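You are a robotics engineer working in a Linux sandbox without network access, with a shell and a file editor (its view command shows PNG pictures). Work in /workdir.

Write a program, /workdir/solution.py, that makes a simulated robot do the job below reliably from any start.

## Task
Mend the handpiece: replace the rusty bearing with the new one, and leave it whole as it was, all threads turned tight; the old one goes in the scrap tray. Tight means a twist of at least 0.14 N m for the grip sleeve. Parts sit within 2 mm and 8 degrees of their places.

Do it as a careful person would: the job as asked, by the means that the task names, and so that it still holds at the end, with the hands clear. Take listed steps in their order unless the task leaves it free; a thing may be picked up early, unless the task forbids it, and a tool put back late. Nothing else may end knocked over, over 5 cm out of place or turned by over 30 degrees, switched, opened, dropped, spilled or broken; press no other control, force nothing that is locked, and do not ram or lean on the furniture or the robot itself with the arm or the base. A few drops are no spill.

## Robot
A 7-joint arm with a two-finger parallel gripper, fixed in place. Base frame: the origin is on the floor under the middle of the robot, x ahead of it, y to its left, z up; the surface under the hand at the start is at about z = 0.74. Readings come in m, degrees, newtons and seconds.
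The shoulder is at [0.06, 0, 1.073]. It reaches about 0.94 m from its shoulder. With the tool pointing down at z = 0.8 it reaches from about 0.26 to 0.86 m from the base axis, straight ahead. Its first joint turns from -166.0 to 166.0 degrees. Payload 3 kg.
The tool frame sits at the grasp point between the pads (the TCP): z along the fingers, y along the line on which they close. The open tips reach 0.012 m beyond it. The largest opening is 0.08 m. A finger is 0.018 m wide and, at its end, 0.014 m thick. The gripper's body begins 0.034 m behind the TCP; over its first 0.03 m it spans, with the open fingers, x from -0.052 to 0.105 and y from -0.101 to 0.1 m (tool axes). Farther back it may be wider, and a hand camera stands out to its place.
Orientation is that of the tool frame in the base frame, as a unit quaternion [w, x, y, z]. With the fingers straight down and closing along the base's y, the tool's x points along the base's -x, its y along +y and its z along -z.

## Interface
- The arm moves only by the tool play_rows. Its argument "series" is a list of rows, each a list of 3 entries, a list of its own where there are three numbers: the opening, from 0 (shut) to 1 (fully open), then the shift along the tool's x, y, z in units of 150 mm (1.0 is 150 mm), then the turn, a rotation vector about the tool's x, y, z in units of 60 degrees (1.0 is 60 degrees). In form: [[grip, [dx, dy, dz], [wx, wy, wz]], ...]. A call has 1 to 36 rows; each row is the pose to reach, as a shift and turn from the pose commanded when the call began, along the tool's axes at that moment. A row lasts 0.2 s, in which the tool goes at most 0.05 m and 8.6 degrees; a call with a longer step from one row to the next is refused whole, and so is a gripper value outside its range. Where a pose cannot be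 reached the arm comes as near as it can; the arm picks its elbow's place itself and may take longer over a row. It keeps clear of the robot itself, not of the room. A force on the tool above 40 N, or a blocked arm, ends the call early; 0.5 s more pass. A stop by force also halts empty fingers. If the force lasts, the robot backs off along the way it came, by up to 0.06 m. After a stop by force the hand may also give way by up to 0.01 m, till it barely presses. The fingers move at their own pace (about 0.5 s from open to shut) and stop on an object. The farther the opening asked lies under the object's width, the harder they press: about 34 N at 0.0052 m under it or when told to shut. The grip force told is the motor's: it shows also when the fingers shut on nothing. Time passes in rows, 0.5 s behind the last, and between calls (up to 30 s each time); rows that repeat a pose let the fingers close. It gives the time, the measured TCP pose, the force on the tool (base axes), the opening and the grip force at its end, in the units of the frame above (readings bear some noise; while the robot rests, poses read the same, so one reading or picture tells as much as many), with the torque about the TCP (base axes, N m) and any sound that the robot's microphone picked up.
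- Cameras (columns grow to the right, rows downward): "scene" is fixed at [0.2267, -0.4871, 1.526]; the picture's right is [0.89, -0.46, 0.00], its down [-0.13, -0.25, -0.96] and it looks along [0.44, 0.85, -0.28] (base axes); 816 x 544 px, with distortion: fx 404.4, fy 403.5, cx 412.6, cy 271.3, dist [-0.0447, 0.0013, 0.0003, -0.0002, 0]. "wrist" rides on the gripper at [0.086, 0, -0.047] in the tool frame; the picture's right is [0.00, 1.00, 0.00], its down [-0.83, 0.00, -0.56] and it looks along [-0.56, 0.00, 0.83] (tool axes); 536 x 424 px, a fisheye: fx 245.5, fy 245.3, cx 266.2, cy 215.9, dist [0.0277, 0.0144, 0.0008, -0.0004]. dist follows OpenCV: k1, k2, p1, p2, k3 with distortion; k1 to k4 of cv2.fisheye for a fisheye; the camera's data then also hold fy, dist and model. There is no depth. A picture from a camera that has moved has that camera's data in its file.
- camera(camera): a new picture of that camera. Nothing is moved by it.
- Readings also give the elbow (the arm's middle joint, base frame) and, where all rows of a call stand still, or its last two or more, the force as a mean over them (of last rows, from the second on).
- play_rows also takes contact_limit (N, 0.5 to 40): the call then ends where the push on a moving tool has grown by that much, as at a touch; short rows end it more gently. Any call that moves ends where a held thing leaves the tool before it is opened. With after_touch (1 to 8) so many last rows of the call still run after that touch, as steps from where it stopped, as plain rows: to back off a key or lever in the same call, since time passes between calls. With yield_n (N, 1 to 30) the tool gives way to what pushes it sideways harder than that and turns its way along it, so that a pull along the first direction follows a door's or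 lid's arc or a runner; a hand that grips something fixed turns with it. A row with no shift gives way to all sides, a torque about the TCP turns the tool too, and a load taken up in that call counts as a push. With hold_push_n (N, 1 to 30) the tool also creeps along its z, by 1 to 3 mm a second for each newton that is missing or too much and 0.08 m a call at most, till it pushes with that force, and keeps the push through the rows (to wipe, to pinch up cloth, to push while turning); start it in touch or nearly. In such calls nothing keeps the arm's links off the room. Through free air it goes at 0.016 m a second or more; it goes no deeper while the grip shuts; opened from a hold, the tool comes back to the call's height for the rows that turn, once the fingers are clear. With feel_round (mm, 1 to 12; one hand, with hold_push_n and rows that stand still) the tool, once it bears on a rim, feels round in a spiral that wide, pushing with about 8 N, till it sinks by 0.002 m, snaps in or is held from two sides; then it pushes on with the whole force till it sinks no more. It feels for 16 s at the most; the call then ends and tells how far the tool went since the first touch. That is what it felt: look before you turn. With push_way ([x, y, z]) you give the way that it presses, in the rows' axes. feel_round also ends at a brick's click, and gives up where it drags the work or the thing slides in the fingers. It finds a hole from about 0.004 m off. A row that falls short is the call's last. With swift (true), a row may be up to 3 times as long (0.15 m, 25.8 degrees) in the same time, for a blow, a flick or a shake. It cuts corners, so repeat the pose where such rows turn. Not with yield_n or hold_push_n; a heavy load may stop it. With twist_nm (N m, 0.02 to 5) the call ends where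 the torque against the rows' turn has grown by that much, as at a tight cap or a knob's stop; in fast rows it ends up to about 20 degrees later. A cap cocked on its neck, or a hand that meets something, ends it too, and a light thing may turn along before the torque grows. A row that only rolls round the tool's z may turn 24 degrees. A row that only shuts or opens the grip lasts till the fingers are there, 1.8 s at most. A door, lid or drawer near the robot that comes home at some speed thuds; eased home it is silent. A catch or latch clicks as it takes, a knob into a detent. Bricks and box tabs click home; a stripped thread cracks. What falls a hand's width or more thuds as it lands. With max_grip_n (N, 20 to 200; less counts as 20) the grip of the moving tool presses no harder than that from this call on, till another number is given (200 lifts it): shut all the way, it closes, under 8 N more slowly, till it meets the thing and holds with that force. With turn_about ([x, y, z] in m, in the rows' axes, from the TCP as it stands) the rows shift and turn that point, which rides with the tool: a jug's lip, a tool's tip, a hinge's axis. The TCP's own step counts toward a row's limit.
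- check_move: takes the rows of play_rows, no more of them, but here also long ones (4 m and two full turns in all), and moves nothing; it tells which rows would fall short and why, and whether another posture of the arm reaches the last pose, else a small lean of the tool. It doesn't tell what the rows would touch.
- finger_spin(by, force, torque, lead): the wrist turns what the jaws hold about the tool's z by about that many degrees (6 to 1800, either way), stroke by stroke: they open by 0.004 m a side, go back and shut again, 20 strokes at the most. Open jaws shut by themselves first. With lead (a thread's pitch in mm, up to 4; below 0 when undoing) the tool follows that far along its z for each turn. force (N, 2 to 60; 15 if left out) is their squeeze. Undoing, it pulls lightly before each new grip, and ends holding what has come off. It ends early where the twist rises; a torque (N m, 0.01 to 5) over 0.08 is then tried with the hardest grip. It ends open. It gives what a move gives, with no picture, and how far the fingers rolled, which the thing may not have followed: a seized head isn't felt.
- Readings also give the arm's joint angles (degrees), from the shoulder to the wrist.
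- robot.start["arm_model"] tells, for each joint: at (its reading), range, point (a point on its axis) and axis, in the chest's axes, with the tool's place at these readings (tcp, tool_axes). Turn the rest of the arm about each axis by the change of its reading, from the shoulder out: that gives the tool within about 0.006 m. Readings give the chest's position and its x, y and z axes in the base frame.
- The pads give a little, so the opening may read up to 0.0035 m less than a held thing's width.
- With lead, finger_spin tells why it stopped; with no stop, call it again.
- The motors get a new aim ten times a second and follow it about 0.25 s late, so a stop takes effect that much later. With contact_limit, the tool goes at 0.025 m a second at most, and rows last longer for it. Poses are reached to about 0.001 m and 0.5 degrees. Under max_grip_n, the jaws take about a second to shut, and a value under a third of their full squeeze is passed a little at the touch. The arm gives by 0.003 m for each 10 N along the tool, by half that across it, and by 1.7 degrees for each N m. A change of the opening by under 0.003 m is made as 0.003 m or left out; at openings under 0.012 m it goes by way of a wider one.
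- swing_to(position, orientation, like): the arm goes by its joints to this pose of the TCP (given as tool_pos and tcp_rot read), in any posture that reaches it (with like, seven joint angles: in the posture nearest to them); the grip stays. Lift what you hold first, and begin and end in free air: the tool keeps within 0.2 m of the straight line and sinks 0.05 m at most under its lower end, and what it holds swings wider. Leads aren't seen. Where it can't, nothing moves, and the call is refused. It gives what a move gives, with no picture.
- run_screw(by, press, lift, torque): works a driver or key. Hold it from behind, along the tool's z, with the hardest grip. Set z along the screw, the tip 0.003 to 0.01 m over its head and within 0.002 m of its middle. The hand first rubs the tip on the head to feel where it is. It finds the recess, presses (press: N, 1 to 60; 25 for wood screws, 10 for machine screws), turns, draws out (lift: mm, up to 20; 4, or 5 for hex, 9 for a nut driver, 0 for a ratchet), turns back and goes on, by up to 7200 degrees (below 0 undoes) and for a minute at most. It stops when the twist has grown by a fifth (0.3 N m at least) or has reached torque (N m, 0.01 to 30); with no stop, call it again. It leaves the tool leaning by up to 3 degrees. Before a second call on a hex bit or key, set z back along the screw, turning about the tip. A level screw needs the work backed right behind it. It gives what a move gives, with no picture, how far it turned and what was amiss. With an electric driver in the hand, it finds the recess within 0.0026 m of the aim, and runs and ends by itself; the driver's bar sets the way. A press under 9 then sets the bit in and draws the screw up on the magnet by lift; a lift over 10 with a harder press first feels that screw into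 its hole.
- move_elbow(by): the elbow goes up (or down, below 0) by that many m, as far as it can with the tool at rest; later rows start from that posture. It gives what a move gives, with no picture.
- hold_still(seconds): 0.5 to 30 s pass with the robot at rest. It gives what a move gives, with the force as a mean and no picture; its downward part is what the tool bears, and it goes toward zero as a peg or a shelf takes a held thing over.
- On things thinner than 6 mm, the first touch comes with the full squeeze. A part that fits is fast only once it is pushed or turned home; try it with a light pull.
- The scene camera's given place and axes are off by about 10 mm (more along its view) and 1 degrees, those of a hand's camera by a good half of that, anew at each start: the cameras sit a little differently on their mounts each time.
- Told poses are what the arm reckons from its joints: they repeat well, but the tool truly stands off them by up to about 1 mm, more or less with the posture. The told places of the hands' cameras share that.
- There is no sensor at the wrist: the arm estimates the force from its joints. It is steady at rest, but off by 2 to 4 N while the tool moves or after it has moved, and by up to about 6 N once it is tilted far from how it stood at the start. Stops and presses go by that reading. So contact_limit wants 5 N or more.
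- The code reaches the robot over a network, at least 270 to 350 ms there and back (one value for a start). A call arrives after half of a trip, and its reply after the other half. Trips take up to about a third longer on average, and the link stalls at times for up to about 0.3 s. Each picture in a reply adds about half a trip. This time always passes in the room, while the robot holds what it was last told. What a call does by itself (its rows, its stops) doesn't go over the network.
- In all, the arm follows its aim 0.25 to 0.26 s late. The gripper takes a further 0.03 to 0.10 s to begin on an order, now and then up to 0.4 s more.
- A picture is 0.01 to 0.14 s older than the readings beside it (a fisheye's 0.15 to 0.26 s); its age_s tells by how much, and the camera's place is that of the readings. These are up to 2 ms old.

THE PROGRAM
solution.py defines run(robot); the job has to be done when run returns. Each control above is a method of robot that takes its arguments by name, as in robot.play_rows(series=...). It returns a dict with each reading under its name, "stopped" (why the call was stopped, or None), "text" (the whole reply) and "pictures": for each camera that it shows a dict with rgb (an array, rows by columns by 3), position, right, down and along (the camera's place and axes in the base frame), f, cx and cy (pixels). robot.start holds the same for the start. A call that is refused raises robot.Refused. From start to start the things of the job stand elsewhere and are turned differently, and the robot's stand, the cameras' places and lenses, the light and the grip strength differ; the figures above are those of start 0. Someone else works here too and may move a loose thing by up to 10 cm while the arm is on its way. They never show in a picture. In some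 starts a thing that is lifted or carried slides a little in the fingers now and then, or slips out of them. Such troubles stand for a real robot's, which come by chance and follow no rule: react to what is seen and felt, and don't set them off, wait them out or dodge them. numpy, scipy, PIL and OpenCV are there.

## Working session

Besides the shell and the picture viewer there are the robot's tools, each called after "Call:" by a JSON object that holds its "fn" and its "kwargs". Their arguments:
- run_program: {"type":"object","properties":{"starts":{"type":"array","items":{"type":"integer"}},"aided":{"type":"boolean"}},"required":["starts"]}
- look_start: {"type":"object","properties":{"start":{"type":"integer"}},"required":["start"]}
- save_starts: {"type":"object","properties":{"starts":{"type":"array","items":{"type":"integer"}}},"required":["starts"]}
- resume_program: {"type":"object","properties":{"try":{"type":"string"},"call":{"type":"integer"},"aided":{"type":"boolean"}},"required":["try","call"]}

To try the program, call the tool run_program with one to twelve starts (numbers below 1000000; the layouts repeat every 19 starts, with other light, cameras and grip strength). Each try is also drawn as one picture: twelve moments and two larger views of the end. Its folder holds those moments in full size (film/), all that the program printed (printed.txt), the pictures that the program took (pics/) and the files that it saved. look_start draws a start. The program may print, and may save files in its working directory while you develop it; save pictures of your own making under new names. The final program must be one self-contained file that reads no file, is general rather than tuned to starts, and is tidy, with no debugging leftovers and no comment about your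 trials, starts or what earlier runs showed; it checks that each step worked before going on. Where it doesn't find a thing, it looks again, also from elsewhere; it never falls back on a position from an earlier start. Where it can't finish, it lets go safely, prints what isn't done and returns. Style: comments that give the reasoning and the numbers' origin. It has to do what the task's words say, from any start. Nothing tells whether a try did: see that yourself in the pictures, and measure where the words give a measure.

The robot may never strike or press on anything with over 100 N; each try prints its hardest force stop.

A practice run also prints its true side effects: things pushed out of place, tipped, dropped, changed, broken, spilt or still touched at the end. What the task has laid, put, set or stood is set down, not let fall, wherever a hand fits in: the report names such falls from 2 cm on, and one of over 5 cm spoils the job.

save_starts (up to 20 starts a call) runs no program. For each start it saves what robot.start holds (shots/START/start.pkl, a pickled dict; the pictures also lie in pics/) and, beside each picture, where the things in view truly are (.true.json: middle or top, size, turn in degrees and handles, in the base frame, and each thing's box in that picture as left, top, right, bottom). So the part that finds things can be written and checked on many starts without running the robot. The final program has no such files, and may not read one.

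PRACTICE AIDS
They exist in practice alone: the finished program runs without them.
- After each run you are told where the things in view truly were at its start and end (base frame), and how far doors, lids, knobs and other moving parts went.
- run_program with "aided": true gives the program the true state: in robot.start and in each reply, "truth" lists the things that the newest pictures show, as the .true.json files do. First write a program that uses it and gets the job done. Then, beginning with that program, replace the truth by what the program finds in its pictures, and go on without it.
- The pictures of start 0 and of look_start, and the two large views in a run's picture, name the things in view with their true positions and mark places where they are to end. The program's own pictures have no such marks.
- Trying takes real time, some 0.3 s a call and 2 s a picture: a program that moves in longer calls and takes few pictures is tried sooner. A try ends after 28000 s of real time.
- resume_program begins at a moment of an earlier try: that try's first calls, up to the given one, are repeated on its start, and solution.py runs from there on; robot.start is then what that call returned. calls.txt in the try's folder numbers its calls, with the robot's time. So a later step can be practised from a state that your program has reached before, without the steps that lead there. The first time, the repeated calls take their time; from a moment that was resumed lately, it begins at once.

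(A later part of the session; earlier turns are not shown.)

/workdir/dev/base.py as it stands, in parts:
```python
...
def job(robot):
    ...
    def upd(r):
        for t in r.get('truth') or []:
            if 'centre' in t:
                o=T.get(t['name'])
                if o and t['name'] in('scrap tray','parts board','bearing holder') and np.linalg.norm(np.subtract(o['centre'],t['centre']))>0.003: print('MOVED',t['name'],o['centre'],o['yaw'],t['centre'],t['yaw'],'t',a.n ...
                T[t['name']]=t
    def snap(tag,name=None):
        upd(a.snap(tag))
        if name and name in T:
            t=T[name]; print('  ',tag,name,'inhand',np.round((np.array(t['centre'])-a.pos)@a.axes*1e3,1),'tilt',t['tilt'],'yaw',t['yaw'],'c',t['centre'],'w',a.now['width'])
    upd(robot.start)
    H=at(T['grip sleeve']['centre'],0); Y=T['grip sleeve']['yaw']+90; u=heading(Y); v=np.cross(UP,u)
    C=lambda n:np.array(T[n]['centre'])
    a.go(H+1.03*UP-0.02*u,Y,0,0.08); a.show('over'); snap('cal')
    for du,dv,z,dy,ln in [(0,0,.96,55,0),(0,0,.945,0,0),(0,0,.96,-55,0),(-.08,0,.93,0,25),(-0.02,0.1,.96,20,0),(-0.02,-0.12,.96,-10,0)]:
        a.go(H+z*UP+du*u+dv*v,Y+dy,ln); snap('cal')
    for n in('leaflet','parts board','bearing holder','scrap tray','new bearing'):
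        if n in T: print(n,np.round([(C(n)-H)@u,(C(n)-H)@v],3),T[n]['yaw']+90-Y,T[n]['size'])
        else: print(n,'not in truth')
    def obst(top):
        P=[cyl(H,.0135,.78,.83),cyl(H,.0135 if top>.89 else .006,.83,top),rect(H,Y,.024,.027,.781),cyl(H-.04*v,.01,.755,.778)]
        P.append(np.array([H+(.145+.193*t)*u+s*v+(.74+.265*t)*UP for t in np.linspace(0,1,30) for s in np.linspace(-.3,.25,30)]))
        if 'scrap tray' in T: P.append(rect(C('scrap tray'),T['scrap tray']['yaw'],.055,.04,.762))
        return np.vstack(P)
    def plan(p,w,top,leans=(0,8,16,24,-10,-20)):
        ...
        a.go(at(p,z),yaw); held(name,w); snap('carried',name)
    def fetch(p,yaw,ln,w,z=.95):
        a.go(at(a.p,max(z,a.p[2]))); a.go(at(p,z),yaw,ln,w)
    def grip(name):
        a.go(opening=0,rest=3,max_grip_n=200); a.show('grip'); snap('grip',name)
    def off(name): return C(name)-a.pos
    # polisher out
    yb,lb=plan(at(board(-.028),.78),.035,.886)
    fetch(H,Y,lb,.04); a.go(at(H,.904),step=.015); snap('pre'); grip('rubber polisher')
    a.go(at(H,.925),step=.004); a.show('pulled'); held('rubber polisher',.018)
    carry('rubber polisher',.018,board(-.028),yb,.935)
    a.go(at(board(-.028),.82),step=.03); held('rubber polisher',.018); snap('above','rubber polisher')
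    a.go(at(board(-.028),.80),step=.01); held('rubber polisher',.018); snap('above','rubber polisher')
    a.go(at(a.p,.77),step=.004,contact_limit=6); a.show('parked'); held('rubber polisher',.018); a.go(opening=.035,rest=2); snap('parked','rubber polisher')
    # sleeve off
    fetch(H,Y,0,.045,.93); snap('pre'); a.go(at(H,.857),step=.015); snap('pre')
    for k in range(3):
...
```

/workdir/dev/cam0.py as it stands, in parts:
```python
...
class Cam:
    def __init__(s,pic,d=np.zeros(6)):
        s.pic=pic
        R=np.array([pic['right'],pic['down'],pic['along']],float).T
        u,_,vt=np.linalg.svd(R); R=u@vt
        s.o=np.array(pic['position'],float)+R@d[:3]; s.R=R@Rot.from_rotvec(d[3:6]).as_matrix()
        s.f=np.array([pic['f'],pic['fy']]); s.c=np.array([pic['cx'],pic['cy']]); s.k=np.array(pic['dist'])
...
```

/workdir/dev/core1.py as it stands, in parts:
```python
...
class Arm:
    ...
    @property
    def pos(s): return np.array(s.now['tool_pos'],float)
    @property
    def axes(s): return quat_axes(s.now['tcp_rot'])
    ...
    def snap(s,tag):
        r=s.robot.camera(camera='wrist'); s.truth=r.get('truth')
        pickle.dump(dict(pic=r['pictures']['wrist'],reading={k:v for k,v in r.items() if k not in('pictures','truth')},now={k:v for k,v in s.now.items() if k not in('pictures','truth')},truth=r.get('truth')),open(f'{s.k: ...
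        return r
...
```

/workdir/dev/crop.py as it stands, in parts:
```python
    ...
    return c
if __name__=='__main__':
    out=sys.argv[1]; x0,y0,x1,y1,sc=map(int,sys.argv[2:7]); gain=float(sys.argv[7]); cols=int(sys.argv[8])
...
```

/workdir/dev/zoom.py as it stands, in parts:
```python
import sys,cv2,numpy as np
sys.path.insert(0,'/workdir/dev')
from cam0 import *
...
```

```bash
cd /workdir; cat > dev/vis1.py <<'E'
import numpy as np, cv2, pickle, glob
from scipy.spatial.transform import Rotation
from scipy.optimize import least_squares
UP=np.array([0,0,1.]); BENCH=0.74
def heading(deg): 
    a=np.radians(deg); return np.stack([np.cos(a),np.sin(a),0*a],-1)
def at(xy,z): return np.array([xy[0],xy[1],z],float)
def quat_axes(q): return Rotation.from_quat([*q[1:],q[0]]).as_matrix()
def L(f): return pickle.load(open(f,'rb'))
class View:
    def __init__(s,reply,mount):
        pic=reply['pictures']['wrist']
        u,_,vt=np.linalg.svd(np.array([pic['right'],pic['down'],pic['along']],float).T)
        s.told=np.array(pic['position'],float),u@vt
        s.f=np.array([pic['f'],pic['fy']]); s.c=np.array([pic['cx'],pic['cy']]); s.k=np.array(pic['dist'],float)
        s.tcp=np.array(reply['tool_pos'],float); s.tool=quat_axes(reply['tcp_rot']); s.width=reply['width']
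        s.set_mount(mount)
        rgb=np.asarray(pic['rgb'],np.float32)
        r,g,b=cv2.blur(rgb,(5,5))[::4,::4].reshape(-1,3).T+1
        bench=(abs(np.log(r/g)-.02)<.13)&(abs(np.log(b/g)+.31)<.15)&(g>30)
        ref=np.median([r[bench],g[bench],b[bench]],axis=1) if bench.sum()>200 else np.median(g)*np.array([1,1,.75])
        s.rgb=rgb/ref.astype(np.float32)
        r,g,b=cv2.split(s.rgb)
        s.shade=dict(white=(r+g+2*b)/4,green=g-r,blue=b-r,red=r-g)
        s.shade['dark']=-s.shade['white']
    def set_mount(s,m):
        o,R=s.told; s.eye=o+R@m[:3]; s.axes=R@Rotation.from_rotvec(m[3:6]).as_matrix()
    def project(s,P):
        q=(np.asarray(P,float)-s.eye)@s.axes; r=np.hypot(q[...,0],q[...,1])+1e-12; th=np.arctan2(r,q[...,2]); t2=th*th; k=s.k
        td=th*(1+t2*(k[0]+t2*(k[1]+t2*(k[2]+t2*k[3]))))
        return q[...,:2]*(td/r)[...,None]*s.f+s.c
    def ray(s,uv):
        m=(np.asarray(uv,float)-s.c)/s.f; td=np.linalg.norm(m,axis=-1)+1e-12; th=td.copy(); k=s.k
        for _ in range(8):
            t2=th*th; th=td/(1+t2*(k[0]+t2*(k[1]+t2*(k[2]+t2*k[3]))))
        return np.concatenate([m*(np.sin(th)/td)[...,None],np.cos(th)[...,None]],-1)@s.axes.T
    def hit(s,uv,z):
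        d=s.ray(uv); return s.eye+d*((z-s.eye[2])/d[...,2])[...,None]
    def inside(s,uv):
        h,w=s.rgb.shape[:2]
        return (uv[...,0]>4)&(uv[...,0]<w-5)&(uv[...,1]>4)&(uv[...,1]<h-5)&(np.linalg.norm(uv-s.c,axis=-1)<1.13*s.f[0])
def sample(im,uv):
    uv=np.asarray(uv,np.float32); flat=uv.reshape(-1,uv.shape[-2],2)
    out=cv2.remap(im,flat[...,0].copy(),flat[...,1].copy(),cv2.INTER_LINEAR,borderMode=cv2.BORDER_REPLICATE)
    return out.reshape(uv.shape[:-1]+im.shape[2:])
def place(pose,P,shift=1):
    c,s=np.cos(pose[2]),np.sin(pose[2])
    return np.stack([c*P[:,0]-s*P[:,1]+shift*pose[0],s*P[:,0]+c*P[:,1]+shift*pose[1],P[:,2]],1)
def rect_outline(a,b,z,corner=.004,step=.004):
    P=[];N=[]
    for sg in(1,-1):
        for t in np.linspace(-a+corner,a-corner,int(2*a/step)): P.append([t,sg*b,z]);N.append([0,sg,0])
        for t in np.linspace(-b+corner,b-corner,int(2*b/step)): P.append([sg*a,t,z]);N.append([sg,0,0])
    return np.array(P),np.array(N,float)
def ring_outline(r,z,n=36):
    N=heading(np.arange(n)*360/n); return r*N+z*UP,N
def drop_side(view,pose,P,N,z_low):
    P=P.copy(); near=np.sum(place(pose,N,0)*(view.eye-place(pose,P)),1)>0; P[near,2]=z_low; return P,N
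def image_normals(view,W,N):
    uv=view.project(W); t=view.project(W+1e-4*np.cross(UP,N))-uv
    n=np.stack([-t[:,1],t[:,0]],1); n/=np.linalg.norm(n,axis=1)[:,None]
    n*=np.sign(np.sum(n*(view.project(W+1e-4*N)-uv),1))[:,None]
    return uv,n
def edges(view,shade,pose,P,N,slack=0,reach=3.):
    uv,n=image_normals(view,place(pose,P),place(pose,N,0))
    im=view.shade[shade]; ok=view.inside(uv)
    if ok.sum()<8: return P[:0],uv[:0],n[:0],np.zeros(0)
    P,uv,n=P[ok],uv[ok],n[ok]
    if slack:
        soft=cv2.GaussianBlur(im,(0,0),1.2)
        g=np.arange(-slack,slack+1,1.); S=np.stack(np.meshgrid(g,g),-1).reshape(-1,1,2)
        fall=sample(soft,uv+S-1.5*n)-sample(soft,uv+S+1.5*n)
        uv=uv+S[np.argmax(np.clip(fall,-.1,.2).sum(1)+.05*fall.sum(1))]
    t=np.stack([-n[:,1],n[:,0]],1); d=np.arange(-reach-3,reach+3.01,.25)
    prof=sum(sample(im,(uv+k*t)[:,None]+d[None,:,None]*n[:,None]) for k in(-1,0,1))/3
    x=np.arange(-12,13)*.25; ker=x*np.exp(-x*x/2); ker/=ker[13:].sum()
    fall=-cv2.filter2D(prof,-1,ker[None].astype(np.float32))[:,12:-12]; d=d[12:-12]
    i=np.clip(fall.argmax(1),1,len(d)-2); j=np.arange(len(i)); a,b,c=fall[j,i-1],fall[j,i],fall[j,i+1]
    ok=(b>=a)&(b>=c)&(b>.06)
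    off=d[i]+.125*(a-c)/np.minimum(a-2*b+c,-1e-9)
    return P[ok],(uv+off[:,None]*n)[ok],n[ok],b[ok]
def load(f,m=np.zeros(6)):
    d=L(f); r=dict(d['now']); r.update(d['reading']); r['pictures']={'wrist':d['pic']}
    v=View(r,m); v.truth={t['name']:t for t in d['truth'] or []}; v.file=f; return v
def tpose(t): return np.array([*(t.get('centre') or t['top'])[:2],np.radians(t['yaw'])])
def show(v,obs,out=None,sc=3):
    im=np.clip(v.rgb*[125,125,95],0,255).astype(np.uint8)[:,:,::-1]; im=cv2.resize(im,None,fx=sc,fy=sc,interpolation=cv2.INTER_CUBIC)
    for uv,col in obs:
        for p in uv: cv2.circle(im,tuple(int(x) for x in (p+.5)*sc*16-8),16,col,-1,cv2.LINE_AA,4)
    if out: cv2.imwrite(out,im[::-1,::-1])
    return im
E
cat > /tmp/ba1.py <<'E'
import sys; sys.path.insert(0,'/workdir/dev')
from vis1 import *
np.set_printoptions(precision=2,suppress=True,linewidth=200)
def model(name,v,pose):
    if name=='parts board': return 'white',*rect_outline(.055,.028,.75)
    if name=='bearing holder': return 'white',*rect_outline(.048,.028,.75)
    if name=='rubber polisher': return 'green',*drop_side(v,pose,*ring_outline(.0095,.9075),.901)
    if name=='new bearing': return 'blue',*ring_outline(.0075,.768,24)
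names=['rubber polisher','parts board','bearing holder','new bearing']
for s in sys.argv[1:]:
    V=[load(f) for f in sorted(glob.glob(f'/workdir/runs/{s}/*_cal.pkl'))]
    T={}
    for v in V: T.update(v.truth)
    X0=np.array([tpose(T[n]) for n in names]); x=np.r_[np.zeros(6),X0.ravel(),np.zeros(4)]
    for slack in (14,3,0):
        obs=[]
        for v in V:
            v.set_mount(x[:6])
            for k,n in enumerate(names):
                pose=x[6+3*k:9+3*k]; sh,P,N=model(n,v,pose); o=edges(v,sh,pose,P,N,slack,2.5)
                if len(o[0])>8: obs.append((v,k,*o))
        def res(x,split=False):
            for v in V: v.set_mount(x[:6])
            r=[np.sum((v.project(place(x[6+3*k:9+3*k],P))-uv)*n,1)+x[18+k] for v,k,P,uv,n,w in obs]
            return r if split else np.concatenate(r+[x[:6]/[.02,.02,.02,.05,.05,.05],x[[8,17]]-X0[[0,3],2]])
        x=least_squares(res,x,loss='soft_l1' if slack>5 else 'cauchy',f_scale=.4,x_scale=np.r_[[.001]*3,[.003]*3,[.001,.001,.02]*4,[.3]*4]).x
    r=res(x,True)
    print(s,'mount',x[:3]*1e3,np.degrees(x[3:6]),'bias',x[18:],'err',((x[6:18].reshape(4,3)-X0)[:,:2]*1e3).ravel(),'mad',np.array([1.48*np.median(abs(np.concatenate([q for q,o in zip(r,obs) if o[1]==k]))) for k in range(4)]))
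    v=V[2]; show(v,[(o[3],(0,0,255)) for o in obs if o[0] is v],'/tmp/v/a.png')
E
time python3 /tmp/ba1.py 012_start{2,4,7,10,13,15,17,9}
```

```text
012_start2 mount [-3.49 -2.46 -1.99] [-0.19  0.    0.15] bias [ 0.57 -0.09 -0.14  1.91] err [ 0.42  0.28  0.38 -0.33  0.91  0.13  1.03 -0.26] mad [0.35 0.24 0.15 0.39]
012_start4 mount [-5.25 -4.72  5.47] [-0.47  0.09  0.82] bias [ 0.7  -0.   -0.13  1.08] err [-1.35  1.38  0.12  1.25 -1.17  2.14 -0.28  1.23] mad [0.47 0.18 0.24 0.37]
012_start7 mount [ 2.33  1.59 -8.47] [-0.26 -0.36 -0.15] bias [ 0.62 -0.14 -0.26  1.26] err [-0.72 -0.14 -0.69 -0.43 -0.91  0.43 -1.04 -0.45] mad [0.32 0.16 0.2  0.24]
012_start10 mount [ 0.89 -4.74 -2.19] [ 0.34  0.16 -0.05] bias [ 0.57 -0.11 -0.15  1.72] err [ 0.16  0.25  0.12 -0.35  0.04  0.45 -0.51  0.52] mad [0.36 0.21 0.24 0.4 ]
012_start13 mount [-4.36 -0.15 -4.4 ] [ 0.16  0.41 -0.03] bias [ 0.48 -0.11 -0.2   1.16] err [0.65 0.61 0.41 0.01 0.39 0.64 0.89 0.56] mad [0.31 0.17 0.13 0.29]
012_start15 mount [-7.94 -0.99  6.39] [-0.06  0.34 -0.35] bias [ 0.56  0.01 -0.13  1.33] err [ 0.82 -0.22  0.94 -0.64  0.33 -0.68  0.67  0.27] mad [0.46 0.15 0.16 0.46]
012_start17 mount [-1.26  7.6  -3.8 ] [ 0.29  0.08 -0.09] bias [ 0.56 -0.19 -0.12  2.47] err [-0.48 -0.66  1.4  -1.04 -0.49 -1.52  0.42 -0.91] mad [0.3  0.12 0.17 0.18]
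012_start9 mount [ 0.01 -2.01  7.03] [ 0.27 -0.49 -0.08] bias [ 0.56 -0.03 -0.06  1.52] err [-0.25  0.15 -0.27 -0.95 -0.76 -0.11 -0.63  0.02] mad [0.41 0.16 0.15 0.22]
real	0m10.928s
user	0m20.414s
sys	0m0.148s
```

```bash
cd /workdir; cat > /tmp/ba2.py <<'E'
import sys; sys.path.insert(0,'/workdir/dev')
from vis1 import *
np.set_printoptions(precision=2,suppress=True,linewidth=220)
def model(name,v,pose):
    if name=='parts board': return 'white',*rect_outline(.055,.028,.75)
    if name=='bearing holder': return 'white',*rect_outline(.048,.028,.75)
    if name=='rubber polisher': return 'green',*drop_side(v,pose,*ring_outline(.0095,.9075),.901)
    if name=='new bearing': return 'blue',*ring_outline(.0065,.768,24)
names=['rubber polisher','parts board','bearing holder','new bearing']
for s in sys.argv[1:]:
    V=[load(f) for f in sorted(glob.glob(f'/workdir/runs/{s}/*_cal.pkl'))+sorted(glob.glob(f'/workdir/runs/{s}/*_holder.pkl'))[:2]]
    T={}
    for v in V[:7]: T.update(v.truth)
    X0=np.array([tpose(T[n]) for n in names]); x=np.r_[np.zeros(6),X0.ravel(),np.zeros(4),np.zeros(5)]
    def adj(k,P,x):
        P=P.copy()
        if k==0: P[:,:2]*=1+x[22]/9.5; P[:,2]+=np.where(P[:,2]>.905,x[23],x[24])*1e-3
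        if k==3: P[:,:2]*=1+x[25]/6.5; P[:,2]+=x[26]*1e-3
        return P
    for slack in (14,3,0,0):
        obs=[]
        for i,v in enumerate(V):
            v.set_mount(x[:6])
            for k,n in enumerate(names):
                if i>6 and (k<2 or slack>5): continue
                pose=x[6+3*k:9+3*k]; sh,P,N=model(n,v,pose); o=edges(v,sh,pose,P,N,slack,2.5)
                if len(o[0])>8: obs.append((v,k,*o))
        def res(x,split=False):
            for v in V: v.set_mount(x[:6])
            r=[np.sum((v.project(place(x[6+3*k:9+3*k],adj(k,P,x)))-uv)*n,1)+x[18+k] for v,k,P,uv,n,w in obs]
            return r if split else np.concatenate(r+[x[:6]/[.02,.02,.02,.05,.05,.05],x[[8,17]]-X0[[0,3],2],x[22:]*.1,x[[18,21]]*10])
        x=least_squares(res,x,loss='soft_l1' if slack>5 else 'cauchy',f_scale=.4,x_scale=np.r_[[.001]*3,[.003]*3,[.001,.001,.02]*4,[.3]*9]).x
    r=res(x,True)
    print(s,'mount',x[:3]*1e3,np.degrees(x[3:6]),'bias',x[18:22],'dims',x[22:],'\n    err',((x[6:18].reshape(4,3)-X0)[:,:2]*1e3).ravel(),'mad',np.array([1.48*np.median(abs(np.concatenate([q for q,o in zip(r,obs) if o[1]==k]))) for k in range(4)]), 'brg',1e3*place([0,0,-x[14]],np.array([[*(x[15:17]-x[12:14]),0]]))[0,:2])
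    v=V[2]; show(v,[(o[3],(0,0,255)) for o in obs if o[0] is v],'/tmp/v/a.png')
E
time python3 /tmp/ba2.py 012_start{2,4,7,10,13,15,17,9}
```

```text
012_start2 mount [-3.41 -1.74 -2.85] [-0.14 -0.01  0.15] bias [-0.03  0.01 -0.03  0.02] dims [0.19 1.49 0.73 1.06 0.59] 
    err [ 0.35  0.3   0.61  0.19  0.99 -0.48  1.   -0.29] mad [0.25 0.2  0.13 0.33] brg [-24.27   0.01]
012_start4 mount [-4.96 -3.83  4.42] [-0.39  0.03  0.77] bias [-0.67  0.09  0.06  1.19] dims [ 0.56  1.81  0.95 -0.08  0.72] 
    err [-1.54  1.36 -0.12  1.74 -0.32  1.59  0.1   0.94] mad [0.33 0.17 0.19 0.29] brg [-24.1   -0.14]
012_start7 mount [ 2.36  1.95 -8.89] [-0.24 -0.36 -0.16] bias [-0.   -0.09 -0.18  2.29] dims [ 0.2   1.13  0.27 -0.79  0.77] 
    err [-0.81 -0.09 -0.58 -0.16 -0.93  0.3  -1.02 -0.43] mad [0.25 0.16 0.17 0.3 ] brg [-23.98  -0.  ]
012_start10 mount [ 0.82 -4.17 -2.99] [ 0.37  0.18 -0.05] bias [-0.02 -0.02 -0.06  1.22] dims [ 0.16  1.4   0.72 -0.21  0.47] 
    err [ 0.08  0.15 -0.13  0.2   0.34  0.38 -0.41  0.43] mad [0.28 0.18 0.17 0.29] brg [-24.04  -0.02]
012_start13 mount [-4.44  0.45 -5.05] [ 0.2   0.44 -0.05] bias [ 0.   -0.04 -0.12  1.27] dims [ 0.1   1.32  0.51 -0.18  0.45] 
    err [0.57 0.61 0.51 0.46 0.53 0.41 0.93 0.48] mad [0.27 0.17 0.16 0.22] brg [-24.    0.1]
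012_start15 mount [-7.75 -0.69  5.91] [-0.06  0.32 -0.39] bias [-0.01  0.06 -0.04  1.64] dims [-0.04  1.28  0.34 -0.31  0.37] 
    err [ 0.45 -0.3   0.79 -0.38  0.5  -0.74  0.72  0.34] mad [0.34 0.14 0.12 0.35] brg [-24.04   0.07]
012_start17 mount [-1.21  7.65 -4.5 ] [ 0.23  0.1  -0.12] bias [-0.01 -0.12 -0.11  1.17] dims [ 0.08  1.03  0.08 -0.21  1.01] 
    err [-0.62 -0.73  1.12 -0.7  -0.3  -0.98  0.12 -0.88] mad [0.25 0.11 0.22 0.22] brg [-23.94  -0.36]
012_start9 mount [ 0.03 -1.73  6.26] [ 0.24 -0.49 -0.09] bias [-0.01  0.05  0.02  1.2 ] dims [ 4.41  1.41  0.53 -0.08  0.72] 
    err [-0.37 -0.04 -0.47 -0.52 -0.28 -0.27 -0.6  -0.06] mad [0.32 0.14 0.14 0.26] brg [-24.09  -0.07]
real	0m16.746s
user	0m31.908s
sys	0m0.172s
```

View /tmp/v/a.png

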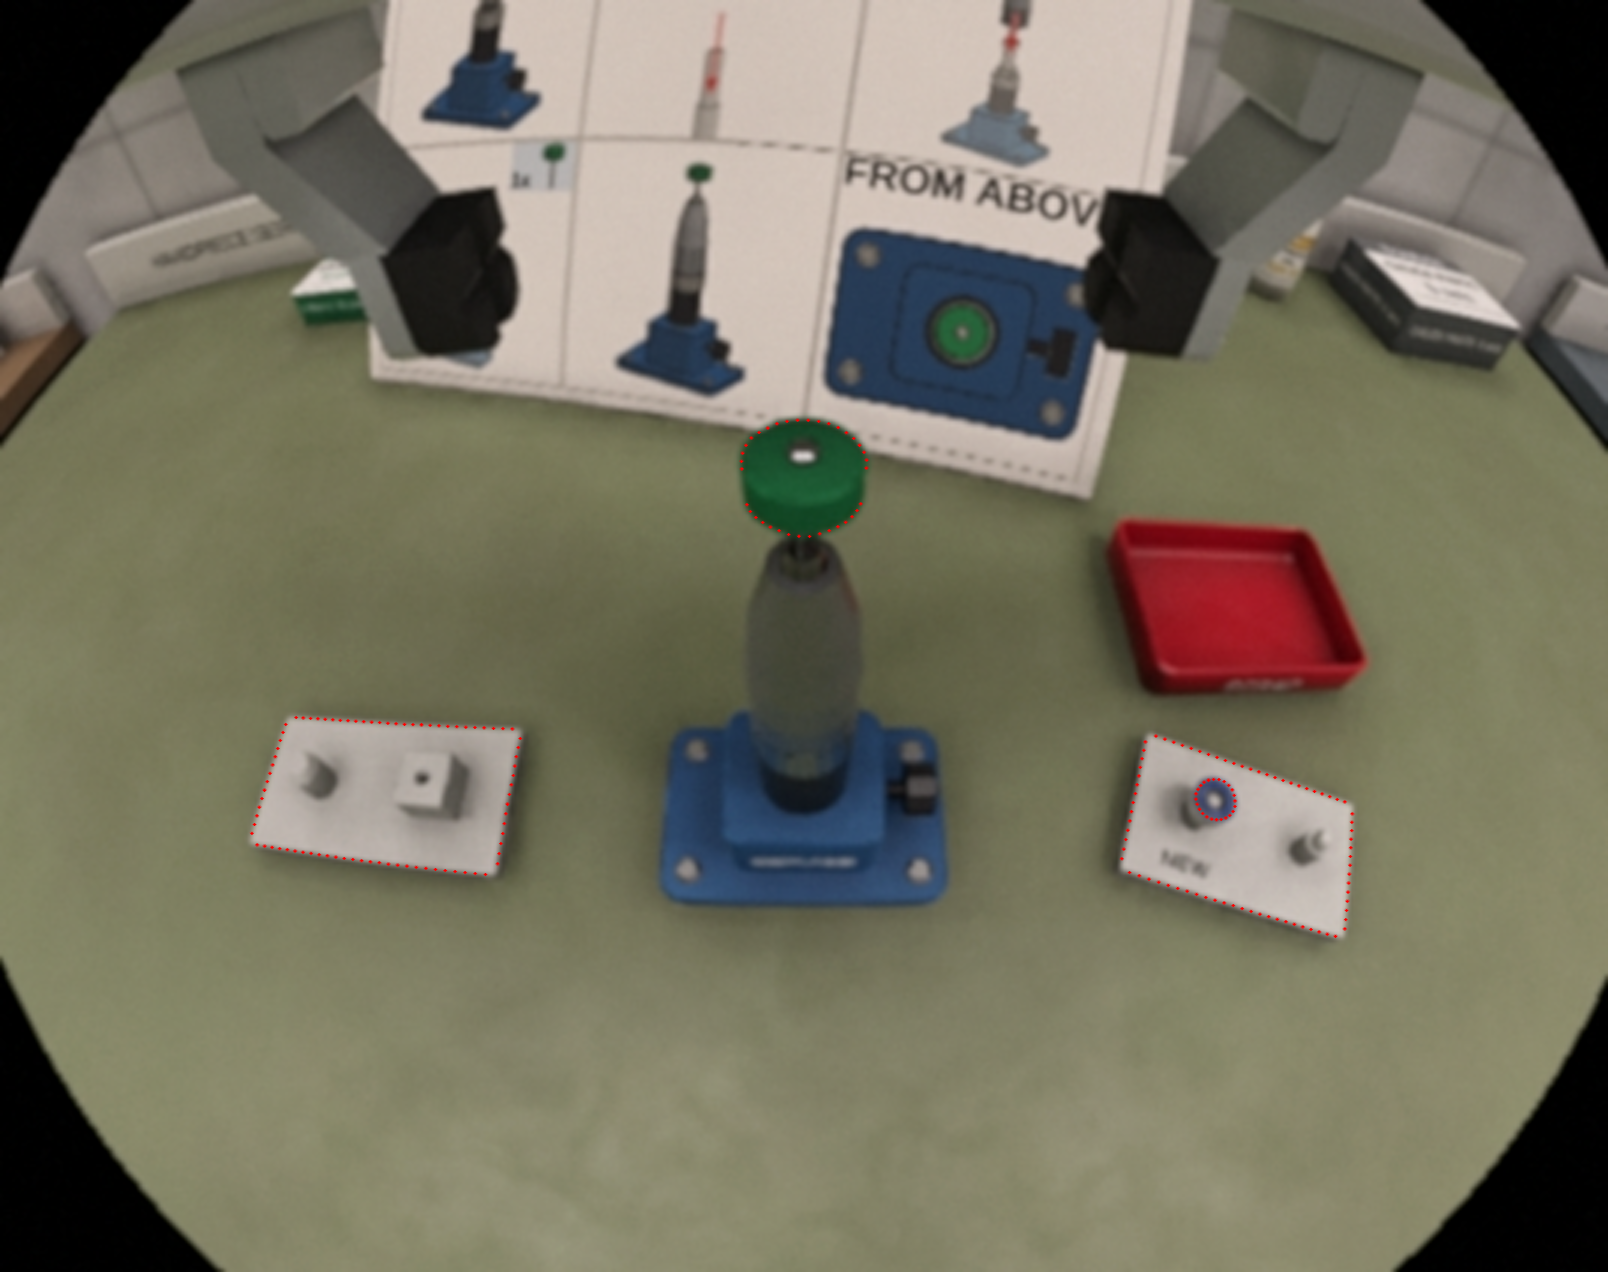

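```bash
cd /workdir; cat >> /tmp/ba2.py <<'E'
    print(x[22:], [(i,len(o[2]),round(float(np.median(q)),2)) for i,(q,o) in enumerate(zip(r,obs)) if o[1]==0])
E
python3 /tmp/ba2.py 012_start9 012_start17 012_start9
```

```text
012_start9 mount [ 0.03 -1.73  6.26] [ 0.24 -0.49 -0.09] bias [-0.01  0.05  0.02  1.2 ] dims [ 4.41  1.41  0.53 -0.08  0.72] 
    err [-0.37 -0.04 -0.47 -0.52 -0.28 -0.27 -0.6  -0.06] mad [0.32 0.14 0.14 0.26] brg [-24.09  -0.07]
[ 4.41  1.41  0.53 -0.08  0.72] [(0, 36, 0.1), (4, 36, -0.18), (8, 36, -0.08), (12, 26, 0.06), (16, 36, -0.02), (20, 33, 0.03), (24, 36, 0.17)]
012_start17 mount [-1.21  7.65 -4.5 ] [ 0.23  0.1  -0.12] bias [-0.01 -0.12 -0.11  1.17] dims [ 0.08  1.03  0.08 -0.21  1.01] 
    err [-0.62 -0.73  1.12 -0.7  -0.3  -0.98  0.12 -0.88] mad [0.25 0.11 0.22 0.22] brg [-23.94  -0.36]
[ 0.08  1.03  0.08 -0.21  1.01] [(0, 36, 0.28), (3, 36, -0.09), (7, 36, 0.03), (10, 36, -0.08), (14, 36, -0.01), (17, 36, 0.06), (21, 36, 0.03)]
012_start9 mount [ 0.03 -1.73  6.26] [ 0.24 -0.49 -0.09] bias [-0.01  0.05  0.02  1.2 ] dims [ 4.41  1.41  0.53 -0.08  0.72] 
    err [-0.37 -0.04 -0.47 -0.52 -0.28 -0.27 -0.6  -0.06] mad [0.32 0.14 0.14 0.26] brg [-24.09  -0.07]
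[ 4.41  1.41  0.53 -0.08  0.72] [(0, 36, 0.1), (4, 36, -0.18), (8, 36, -0.08), (12, 26, 0.06), (16, 36, -0.02), (20, 33, 0.03), (24, 36, 0.17)]
```

```bash
cd /workdir; cat > dev/cal1.py <<'E'
import sys; sys.path.insert(0,'/workdir/dev')
from vis1 import *
np.set_printoptions(precision=2,suppress=True,linewidth=220)
def model(name,v,pose):
    if name=='parts board': return 'white',*rect_outline(.055,.028,.75)
    if name=='bearing holder': return 'white',*rect_outline(.048,.028,.75)
    if name=='rubber polisher': return 'green',*drop_side(v,pose,*ring_outline(.0096,.9088),.9015)
names=['rubber polisher','parts board','bearing holder']
def calib(s):
    V=[load(f) for f in sorted(glob.glob(f'/workdir/runs/{s}/*_cal.pkl'))]
    T={}
    for v in V: T.update(v.truth)
    X0=np.array([tpose(T[n]) for n in names]); x=np.r_[np.zeros(6),X0.ravel(),np.zeros(3)]
    for slack in (14,3,0):
        obs=[]
        for v in V:
            v.set_mount(x[:6])
            for k,n in enumerate(names):
                pose=x[6+3*k:9+3*k]; sh,P,N=model(n,v,pose); o=edges(v,sh,pose,P,N,slack,2.5)
                if len(o[0])>8: obs.append((v,k,*o))
        def res(x):
            for v in V: v.set_mount(x[:6])
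            r=[np.sum((v.project(place(x[6+3*k:9+3*k],P))-uv)*n,1)+x[15+k] for v,k,P,uv,n,w in obs]
            return np.concatenate(r+[x[:6]/[.02,.02,.02,.05,.05,.05],1e3*(x[[8]]-X0[[0],2])])
        x=least_squares(res,x,loss='soft_l1' if slack>5 else 'cauchy',f_scale=.4,x_scale=np.r_[[.001]*3,[.003]*3,[.001,.001,.02]*3,[.3]*3]).x
    return x,T
if __name__=='__main__':
    C={s:calib(s) for s in [f'012_start{i}' for i in (2,4,7,9,10,13,15,17)]}
    pickle.dump(C,open('/tmp/calib.pkl','wb'))
    for s,(x,T) in C.items(): print(s,x[:3]*1e3,np.degrees(x[3:6]),x[15:])
E
python3 dev/cal1.py; cat > /tmp/d2.py <<'E'
import sys; sys.path.insert(0,'/workdir/dev')
from cal1 import *
C=pickle.load(open('/tmp/calib.pkl','rb'))
def fitdims(V,shade,pose,a,b,z,zl,corner):
    x=np.r_[pose,0,0,0,0]
    for it in range(3):
        obs=[]
        for v in V:
            P,N=drop_side(v,x[:3],*rect_outline(a,b,z,corner),zl); P2=P+N*np.array([x[3],x[4],0])+np.where(P[:,2:]==z,x[5],x[6])*UP
            P2=np.c_[P2]; o=edges(v,shade,x[:3],P2,N,3 if it==0 else 0,2.5)
            idx=[np.argmin(np.linalg.norm(P2-q,axis=1)) for q in o[0]]
            obs.append((v,P[idx],N[idx],o[1],o[2]))
        def res(x): return np.concatenate([np.sum((v.project(place(x[:3],P+N*np.array([x[3],x[4],0])+np.where(P[:,2:]==z,x[5],x[6])*UP))-uv)*n,1) for v,P,N,uv,n in obs if len(P)])
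        x=least_squares(res,x,loss='cauchy',f_scale=.4,x_scale=[.001,.001,.02,.001,.001,.001,.001]).x
    return x,1.48*np.median(abs(res(x)))
for s,(x,T) in C.items():
    V=[load(f,x[:6]) for f in sorted(glob.glob(f'/workdir/runs/{s}/*_cal.pkl'))]
    pose=np.r_[x[6:8],np.radians(T['grip sleeve']['yaw'])]
    y,m=fitdims(V,'blue',pose,.05,.036,.748,.741,.01)
    print(s,'stand',(y[:2]-pose[:2])*1e3,np.degrees(y[2:3]-pose[2]),y[3:]*1e3,round(m,2),end=' | ')
    pose=tpose(T['scrap tray']); y,m=fitdims(V,'red',pose,.055,.04,.762,.741,.01)
    print('tray',(y[:2]-pose[:2])*1e3,y[3:]*1e3,round(m,2))
    # hole
    rays=[]
    for v in V+[load(f,x[:6]) for f in sorted(glob.glob(f'/workdir/runs/{s}/*_above.pkl'))[:1]]:
        p=place(x[9:12],np.array([[.028,0,.766]]))[0]; u=v.project(p)
        if not v.inside(u): continue
        g=np.stack(np.meshgrid(np.arange(-5,5.1,.25),np.arange(-5,5.1,.25)),-1)+u
        w=sample(v.shade['white'],g); t=np.clip(.5*(w.min()+np.percentile(w,70))-w,0,None); t*=np.linalg.norm(g-g.reshape(-1,2)[w.argmin()],axis=-1)<3.5
        c=(g*t[...,None]).sum((0,1))/t.sum(); q=v.hit(c,.766); rays.append(place([0,0,-x[11]],(q-[x[9],x[10],0])[None])[0,:2]*1e3)
    print('     hole',np.array(rays).T.round(1).tolist())
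E
python3 /tmp/d2.py
```

```text
012_start2 [-3.4  -1.87 -2.58] [-0.14 -0.01  0.14] [ 0.07 -0.02 -0.06]
012_start4 [-5.18 -4.17  4.94] [-0.42  0.07  0.81] [ 0.19  0.05 -0.06]
012_start7 [ 2.38  2.12 -9.01] [-0.22 -0.36 -0.17] [ 0.16 -0.08 -0.17]
012_start9 [-0.01 -1.62  6.35] [ 0.27 -0.49 -0.07] [-0.19  0.05  0.02]
012_start10 [ 0.97 -4.15 -2.76] [ 0.39  0.15 -0.06] [ 0.04 -0.05 -0.07]
012_start13 [-4.36  0.42 -4.97] [ 0.2   0.41 -0.04] [ 0.02 -0.05 -0.12]
012_start15 [-7.87 -0.56  5.87] [-0.04  0.33 -0.38] [-0.12  0.07 -0.04]
012_start17 [-1.06  8.23 -4.5 ] [ 0.34  0.04 -0.1 ] [ 0.01 -0.13 -0.06]
012_start2 stand [ 3.78 -0.37] [-0.13] [-1.96 -0.36 -0.82  5.64] 0.28 | tray [ 1.76 -0.72] [-0.19 -1.08  0.14  2.64] 0.24
     hole [[28.2, 28.5, 28.8, 28.1, 27.9, 28.1, 27.9, 28.0], [-0.5, -0.4, -0.7, -0.4, 0.3, -0.3, -0.6, -0.5]]
012_start4 stand [3.66 3.64] [-0.33] [-1.72  0.53 -1.62  6.55] 0.31 | tray [0.64 2.23] [-1.   -0.04  0.43  2.92] 0.26
     hole [[28.3, 28.8, 28.2, 28.5, 27.6, 28.2, 28.8, 27.3], [0.4, -0.5, -0.5, -0.5, 1.1, -0.6, -0.6, -0.5]]
012_start7 stand [ 3.77 -0.22] [-0.05] [-1.92  0.22 -1.01  6.27] 0.28 | tray [-0.94 -0.49] [-0.68 -1.13 -0.03  2.54] 0.24
     hole [[28.4, 38.6, 28.7, 27.9, 28.1, 28.4, 28.3, 28.2], [-0.2, 1.4, -0.5, -0.3, -0.5, -0.5, -0.7, -0.6]]
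012_start9 stand [2.89 2.44] [-0.04] [-2.28  0.03 -0.11  4.7 ] 0.21 | tray [ 2.43 -0.78] [-1.65 -1.59 -1.58  0.19] 0.27
     hole [[27.7, 28.3, 27.6, 28.2, 28.2, 28.1, 27.7, 27.8], [0.4, -0.4, -0.4, 0.0, -0.9, 0.0, -0.0, -0.4]]
012_start10 stand [3.02 2.49] [-0.11] [-2.04  0.08 -0.73  6.2 ] 0.29 | tray [0.86 0.43] [-1.1  -1.41 -0.11  1.51] 0.24
     hole [[27.8, 28.7, 28.5, 27.9, 28.2, 28.4, 28.5, 27.8], [-0.3, -0.2, -0.2, -0.1, -0.6, -0.4, -0.4, 0.0]]
012_start13 stand [ 3.94 -0.18] [0.01] [-2.11  0.19 -0.73  5.56] 0.25 | tray [ 1.84 -0.68] [ 0.22 -1.55 -0.61  1.33] 0.21
     hole [[28.3, 28.7, 28.1, 27.8, 28.2, 28.5, 28.5, 28.0], [-0.5, -0.6, -0.5, -0.2, -0.3, -0.3, -0.8, -0.5]]
012_start15 stand [2.94 2.46] [-0.08] [-2.18 -0.2  -0.17  4.88] 0.28 | tray [ 1.51 -0.41] [ 0.07 -1.92  0.02  0.86] 0.31
     hole [[27.8, 27.9, 27.9, 28.2, 28.7, 27.7, 28.2, 27.9], [0.3, -0.4, -0.1, -0.2, -0.6, -0.2, -0.4, -0.4]]
012_start17 stand [2.94 2.27] [-0.25] [-2.31 -0.43  0.24  5.36] 0.27 | tray [ 1.16 -1.54] [-1.09 -1.64  0.3   1.89] 0.28
     hole [[28.3, 28.2, 28.4, 28.1, 27.7, 27.9, 28.6, 27.1], [-0.2, -0.1, -0.5, -0.5, -0.6, -0.5, -0.6, -1.2]]
```

```bash
cd /workdir; cat > /tmp/d3.py <<'E'
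import sys; sys.path.insert(0,'/workdir/dev')
from cal1 import *
C=pickle.load(open('/tmp/calib.pkl','rb'))
def fit(v,shade,pose,mk,slack=3,yaw=False):
    x=np.array(pose,float)
    for it in range(3):
        P,N=mk(x); P,uv,n,w=edges(v,shade,x,P,N,slack if it==0 else 0,2.5)
        if len(P)<8: return x*np.nan
        res=lambda y:np.sum((v.project(place(np.r_[y[:2],y[2] if yaw else x[2]],P))-uv)*n,1)
        y=least_squares(res,x,loss='cauchy',f_scale=.4,x_scale=[.001,.001,.02]).x; x=y if yaw else np.r_[y[:2],x[2]]
    return x
for s,(x,T) in C.items():
    if s.endswith('t2'): continue
    G=lambda t:[load(f,x[:6]) for f in sorted(glob.glob(f'/workdir/runs/{s}/*_{t}.pkl'))]
    Y=T['grip sleeve']['yaw']+90; u=heading(Y); w=np.cross(UP,u); uvw=lambda d:(np.array([d[:2]@u[:2],d[:2]@w[:2]])*1e3).round(1).tolist()
    out=[]
    for v in G('cal')[:5]+G('pre')[:1]+G('end'):
        out.append(uvw(fit(v,'green',x[6:9],lambda p:drop_side(v,p,*ring_outline(.0096,.9088),.9015))-x[6:9]))
    print(s,'head',out)
    out=[]; p0=np.r_[x[6:8]+.0038*u[:2],np.radians(Y-90)]
    for v in G('cal')[2:3]+G('pre')+G('above')[5:]+G('seated')+G('tight')[1:]+G('end'):
        out.append(uvw(fit(v,'blue',p0,lambda p:rect_outline(.048,.036,.747,.01),yaw=True)-p0))
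    print('    stand',out)
    out=[]
    for v in G('lift')[:1]+G('carried')[:1]+G('lift')[-1:]+G('above')[-1:]:
        def mk(p):
            P,N=drop_side(v,p,*ring_outline(.0096,v.tcp[2]+.0048,72),v.tcp[2]-.0025); k=abs(N@v.tool[:,1])<.8; return P[k],N[k]
        p=fit(v,'green',np.r_[v.tcp[:2],0],mk); out.append((((at(p,v.tcp[2])-v.tcp)@v.tool)[:2]*1e3).round(1).tolist())
    print('    held',out)
    out=[]
    for v in G('holder'):
        p=fit(v,'white',x[12:15],lambda p:rect_outline(.048,.028,.75),yaw=True); b=place(p,np.array([[-.024,0,0]]))[0]
        q=fit(v,'blue',np.r_[b[:2],0],lambda p:ring_outline(.0075,.7686)); b0=place(x[12:15],np.array([[-.024,0,0]]))[0]
        out.append((uvw(b-b0),uvw(q-b0)))
    print('    bearing',out)
    out=[]
    for v in G('above')[:4]+G('sleeve')+G('pol'):
        p=fit(v,'white',x[9:12],lambda p:rect_outline(.055,.028,.75),yaw=True); out.append(uvw(p-x[9:12]))
    print('    board',out)
E
python3 /tmp/d3.py
```

```text
012_start4 head [[0.0, -0.2], [-0.1, -0.2], [-0.1, 0.2], [0.1, -0.1], [4.5, -0.0], [0.8, 0.3], [nan, nan]]
    stand [[0.9, 0.0], [-2.1, 0.5], [-6.2, -0.2], [0.4, 0.3], [1.2, 0.2], [-1.3, 1.7], [0.7, -0.1], [1.2, 0.3], [1.0, 0.0], [0.7, -0.1], [0.9, -0.0], [0.8, -0.1]]
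    held [[-0.6, -0.7], [-1.4, -0.3], [-4.2, 0.6], [-2.3, 0.0]]
    bearing [([0.0, -0.7], [-0.3, -0.6]), ([-0.2, -0.6], [0.1, -0.9]), ([-0.1, -0.4], [1.0, -0.2])]
    board [[0.1, 0.1], [0.2, -0.3], [0.2, 0.3], [0.1, 0.1], [0.2, 0.4], [0.3, 0.4], [0.4, -1.7], [0.2, -1.0]]
012_start7 head [[-0.1, -0.1], [-0.0, -0.3], [-0.2, 0.0], [0.1, 0.1], [0.6, -0.1], [0.6, 0.2], [-0.2, -0.2]]
    stand [[-0.2, -0.1], [0.1, 0.0], [-0.1, -0.1], [-0.1, 0.1], [-0.4, -0.5], [-0.2, -0.0], [-5.3, 0.0], [-0.5, -0.1], [-0.4, -0.1], [-0.4, -0.3], [0.1, -0.2], [-0.2, -0.1]]
    held [[0.2, 0.2], [0.2, -0.1], [0.9, 0.4], [0.8, -0.0]]
    bearing [([-0.1, 0.1], [-0.1, 0.1]), ([0.3, -0.0], [0.5, -0.2]), ([0.7, -0.0], [1.2, 0.4])]
    board [[0.2, 0.2], [0.2, 0.4], [0.3, 0.1], [0.6, 0.1], [0.1, 0.1], [0.5, 0.2], [0.2, 0.4], [0.4, 0.6]]
012_start9 head [[0.1, 0.1], [-0.1, 0.1], [-0.1, 0.0], [0.2, -0.7], [-0.2, -0.7], [0.5, -0.3], [-0.0, -0.5]]
    stand [[-0.4, -0.4], [-0.1, -0.3], [-0.6, -0.0], [-0.1, -0.2], [-0.4, -0.2], [-0.2, -0.2], [0.0, -0.0], [-0.2, -0.2], [-0.5, -0.6], [-0.4, -0.1], [-0.4, -0.6], [-0.6, -0.3]]
    held [[4.9, -2.0], [3.3, -0.0], [1.4, -0.5], [0.9, -0.4]]
    bearing [([-0.0, -0.1], [-0.1, -0.1]), ([0.2, -0.0], [0.3, -0.3]), ([0.2, -0.1], [0.7, 0.1])]
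    board [[0.3, 0.3], [0.5, 0.5], [0.5, 0.2], [0.6, 0.4], [0.2, 0.3], [0.6, 0.3], [0.1, 0.4], [0.5, 0.3]]
012_start10 head [[0.1, -0.1], [-0.2, -0.2], [0.1, -0.1], [0.1, 0.1], [2.3, -0.2], [0.5, -0.1], [0.2, -0.4]]
    stand [[0.3, -0.6], [0.2, -0.1], [0.3, -0.6], [0.1, 0.1], [-0.1, -0.2], [0.1, -0.0], [-0.1, -0.2], [0.2, -0.5], [0.3, -0.3], [0.1, -0.5], [-0.0, -0.3], [-0.1, -0.5]]
    held [[0.4, 0.0], [-0.9, 0.8], [0.9, 1.4], [-0.0, 0.4]]
    bearing [([-0.0, -0.0], [-0.2, -0.2]), ([-0.1, 0.2], [-0.3, 0.5]), ([-0.3, 0.2], [-0.3, 0.6])]
    board [[0.8, 0.4], [0.5, 0.5], [0.6, -0.2], [0.4, -0.0], [-0.2, -0.3], [0.5, -0.2], [-0.0, -0.4], [0.1, -0.3]]
012_start13 head [[-0.0, -0.2], [-0.2, -0.2], [0.1, -0.0], [0.1, 0.0], [0.5, 0.1], [-0.1, 0.2], [0.2, 0.2]]
    stand [[-0.2, -0.2], [-0.1, -0.1], [0.1, -0.2], [0.1, -0.2], [-0.0, -0.1], [0.2, -0.2], [0.0, -0.2], [-0.4, -0.2], [0.1, -0.2], [-0.3, -0.3], [-6.9, -0.1], [0.1, -0.3]]
    held [[0.1, 0.5], [-0.3, 0.3], [-1.5, 0.5], [-2.3, 0.4]]
    bearing [([0.3, -0.1], [0.3, -0.1]), ([-0.0, 0.1], [-0.2, 0.4]), ([-0.1, 0.2], [-0.0, 0.5])]
    board [[0.3, 0.1], [0.2, 0.3], [0.4, 0.3], [0.2, 0.4], [-0.1, 0.4], [0.3, 0.3], [0.1, 0.2], [0.3, 0.4]]
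012_start15 head [[-0.2, -0.2], [-0.1, 0.1], [-0.0, -0.1], [0.4, -0.1], [-0.9, 0.0], [0.2, 0.6], [-0.2, 1.0]]
    stand [[-0.4, -0.5], [0.1, -0.1], [-0.1, -0.2], [0.2, -0.2], [0.1, -0.3], [-0.0, -0.2], [-0.3, -0.2], [-0.2, -0.1], [0.0, -0.6], [-0.1, -0.2], [-0.2, -0.1], [-0.1, -0.1]]
    held [[-0.4, 0.3], [-0.3, 0.0], [-0.1, -0.1], [0.1, 0.1]]
    bearing [([0.1, 0.0], [-0.0, -0.0]), ([0.2, -0.1], [0.4, -0.3]), ([0.0, 0.2], [0.3, -0.1])]
    board [[0.3, 0.4], [0.3, 0.5], [-0.1, 0.0], [0.0, 0.2], [-0.1, 0.0], [-0.2, 0.0], [-0.1, 0.0], [-0.2, 0.1]]
012_start17 head [[-0.4, -0.4], [0.0, 0.1], [-0.0, -0.1], [0.0, 0.1], [-0.7, 0.2], [-0.2, 0.2], [-0.3, 0.3]]
    stand [[0.4, -0.7], [-0.1, -0.4], [-0.2, -0.2], [0.0, 0.1], [0.3, -0.3], [0.3, -0.2], [0.1, -0.4], [0.2, -0.6], [0.1, -0.5], [0.2, -0.4], [-0.0, -0.3], [0.2, -0.6]]
    held [[1.3, 0.1], [1.4, 0.2], [1.5, 0.3], [2.0, 0.3]]
    bearing [([0.3, 0.5], [0.2, 0.4]), ([0.5, 0.8], [0.4, 1.1]), ([0.6, 0.7], [0.6, 0.4])]
    board [[-0.3, 0.8], [-0.6, 0.4], [-1.1, 0.9], [-1.3, 1.0], [-1.4, 0.5], [-1.0, 0.9], [-1.2, 0.5], [-1.4, 1.1]]
```

```bash
cd /workdir; python3 - <<'E'
import sys,glob; sys.path.insert(0,'/workdir/dev')
from cal1 import *
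C=pickle.load(open('/tmp/calib.pkl','rb'))
rows=[]
for s in ('012_start7','012_start9','012_start15'):
    x,T=C[s]; G=lambda t,k:load(sorted(glob.glob(f'/workdir/runs/{s}/*_{t}.pkl'))[k],x[:6])
    peg=place(x[9:12],np.array([[-.026,0,0]]))[0]
    row=[]
    for v,p in [(G('above',6),None),(G('on',1),at(x[6:8],.85)),(G('tight',1),at(x[6:8],.855)),(G('sleeve',1),at(peg,.78)),(G('sleeve',0),at(peg,.78)),(G('seated',0),at(x[6:8],.86)),(G('pre',3),at(x[6:8],.86))]:
        if p is None: p=v.tcp-.004*UP
        u=np.round(v.project(p)).astype(int); im=cv2.copyMakeBorder(np.clip(v.rgb*[150,150,112],0,255).astype(np.uint8)[:,:,::-1],100,100,100,100,0)
        row.append(cv2.resize(im[u[1]+15:u[1]+185,u[0]+55:u[0]+145][::-1,::-1],None,fx=2.6,fy=2.6,interpolation=cv2.INTER_CUBIC))
    rows.append(np.hstack(row))
cv2.imwrite('/tmp/v/a.png',np.vstack(rows))
E
```

```text
(no output)
```

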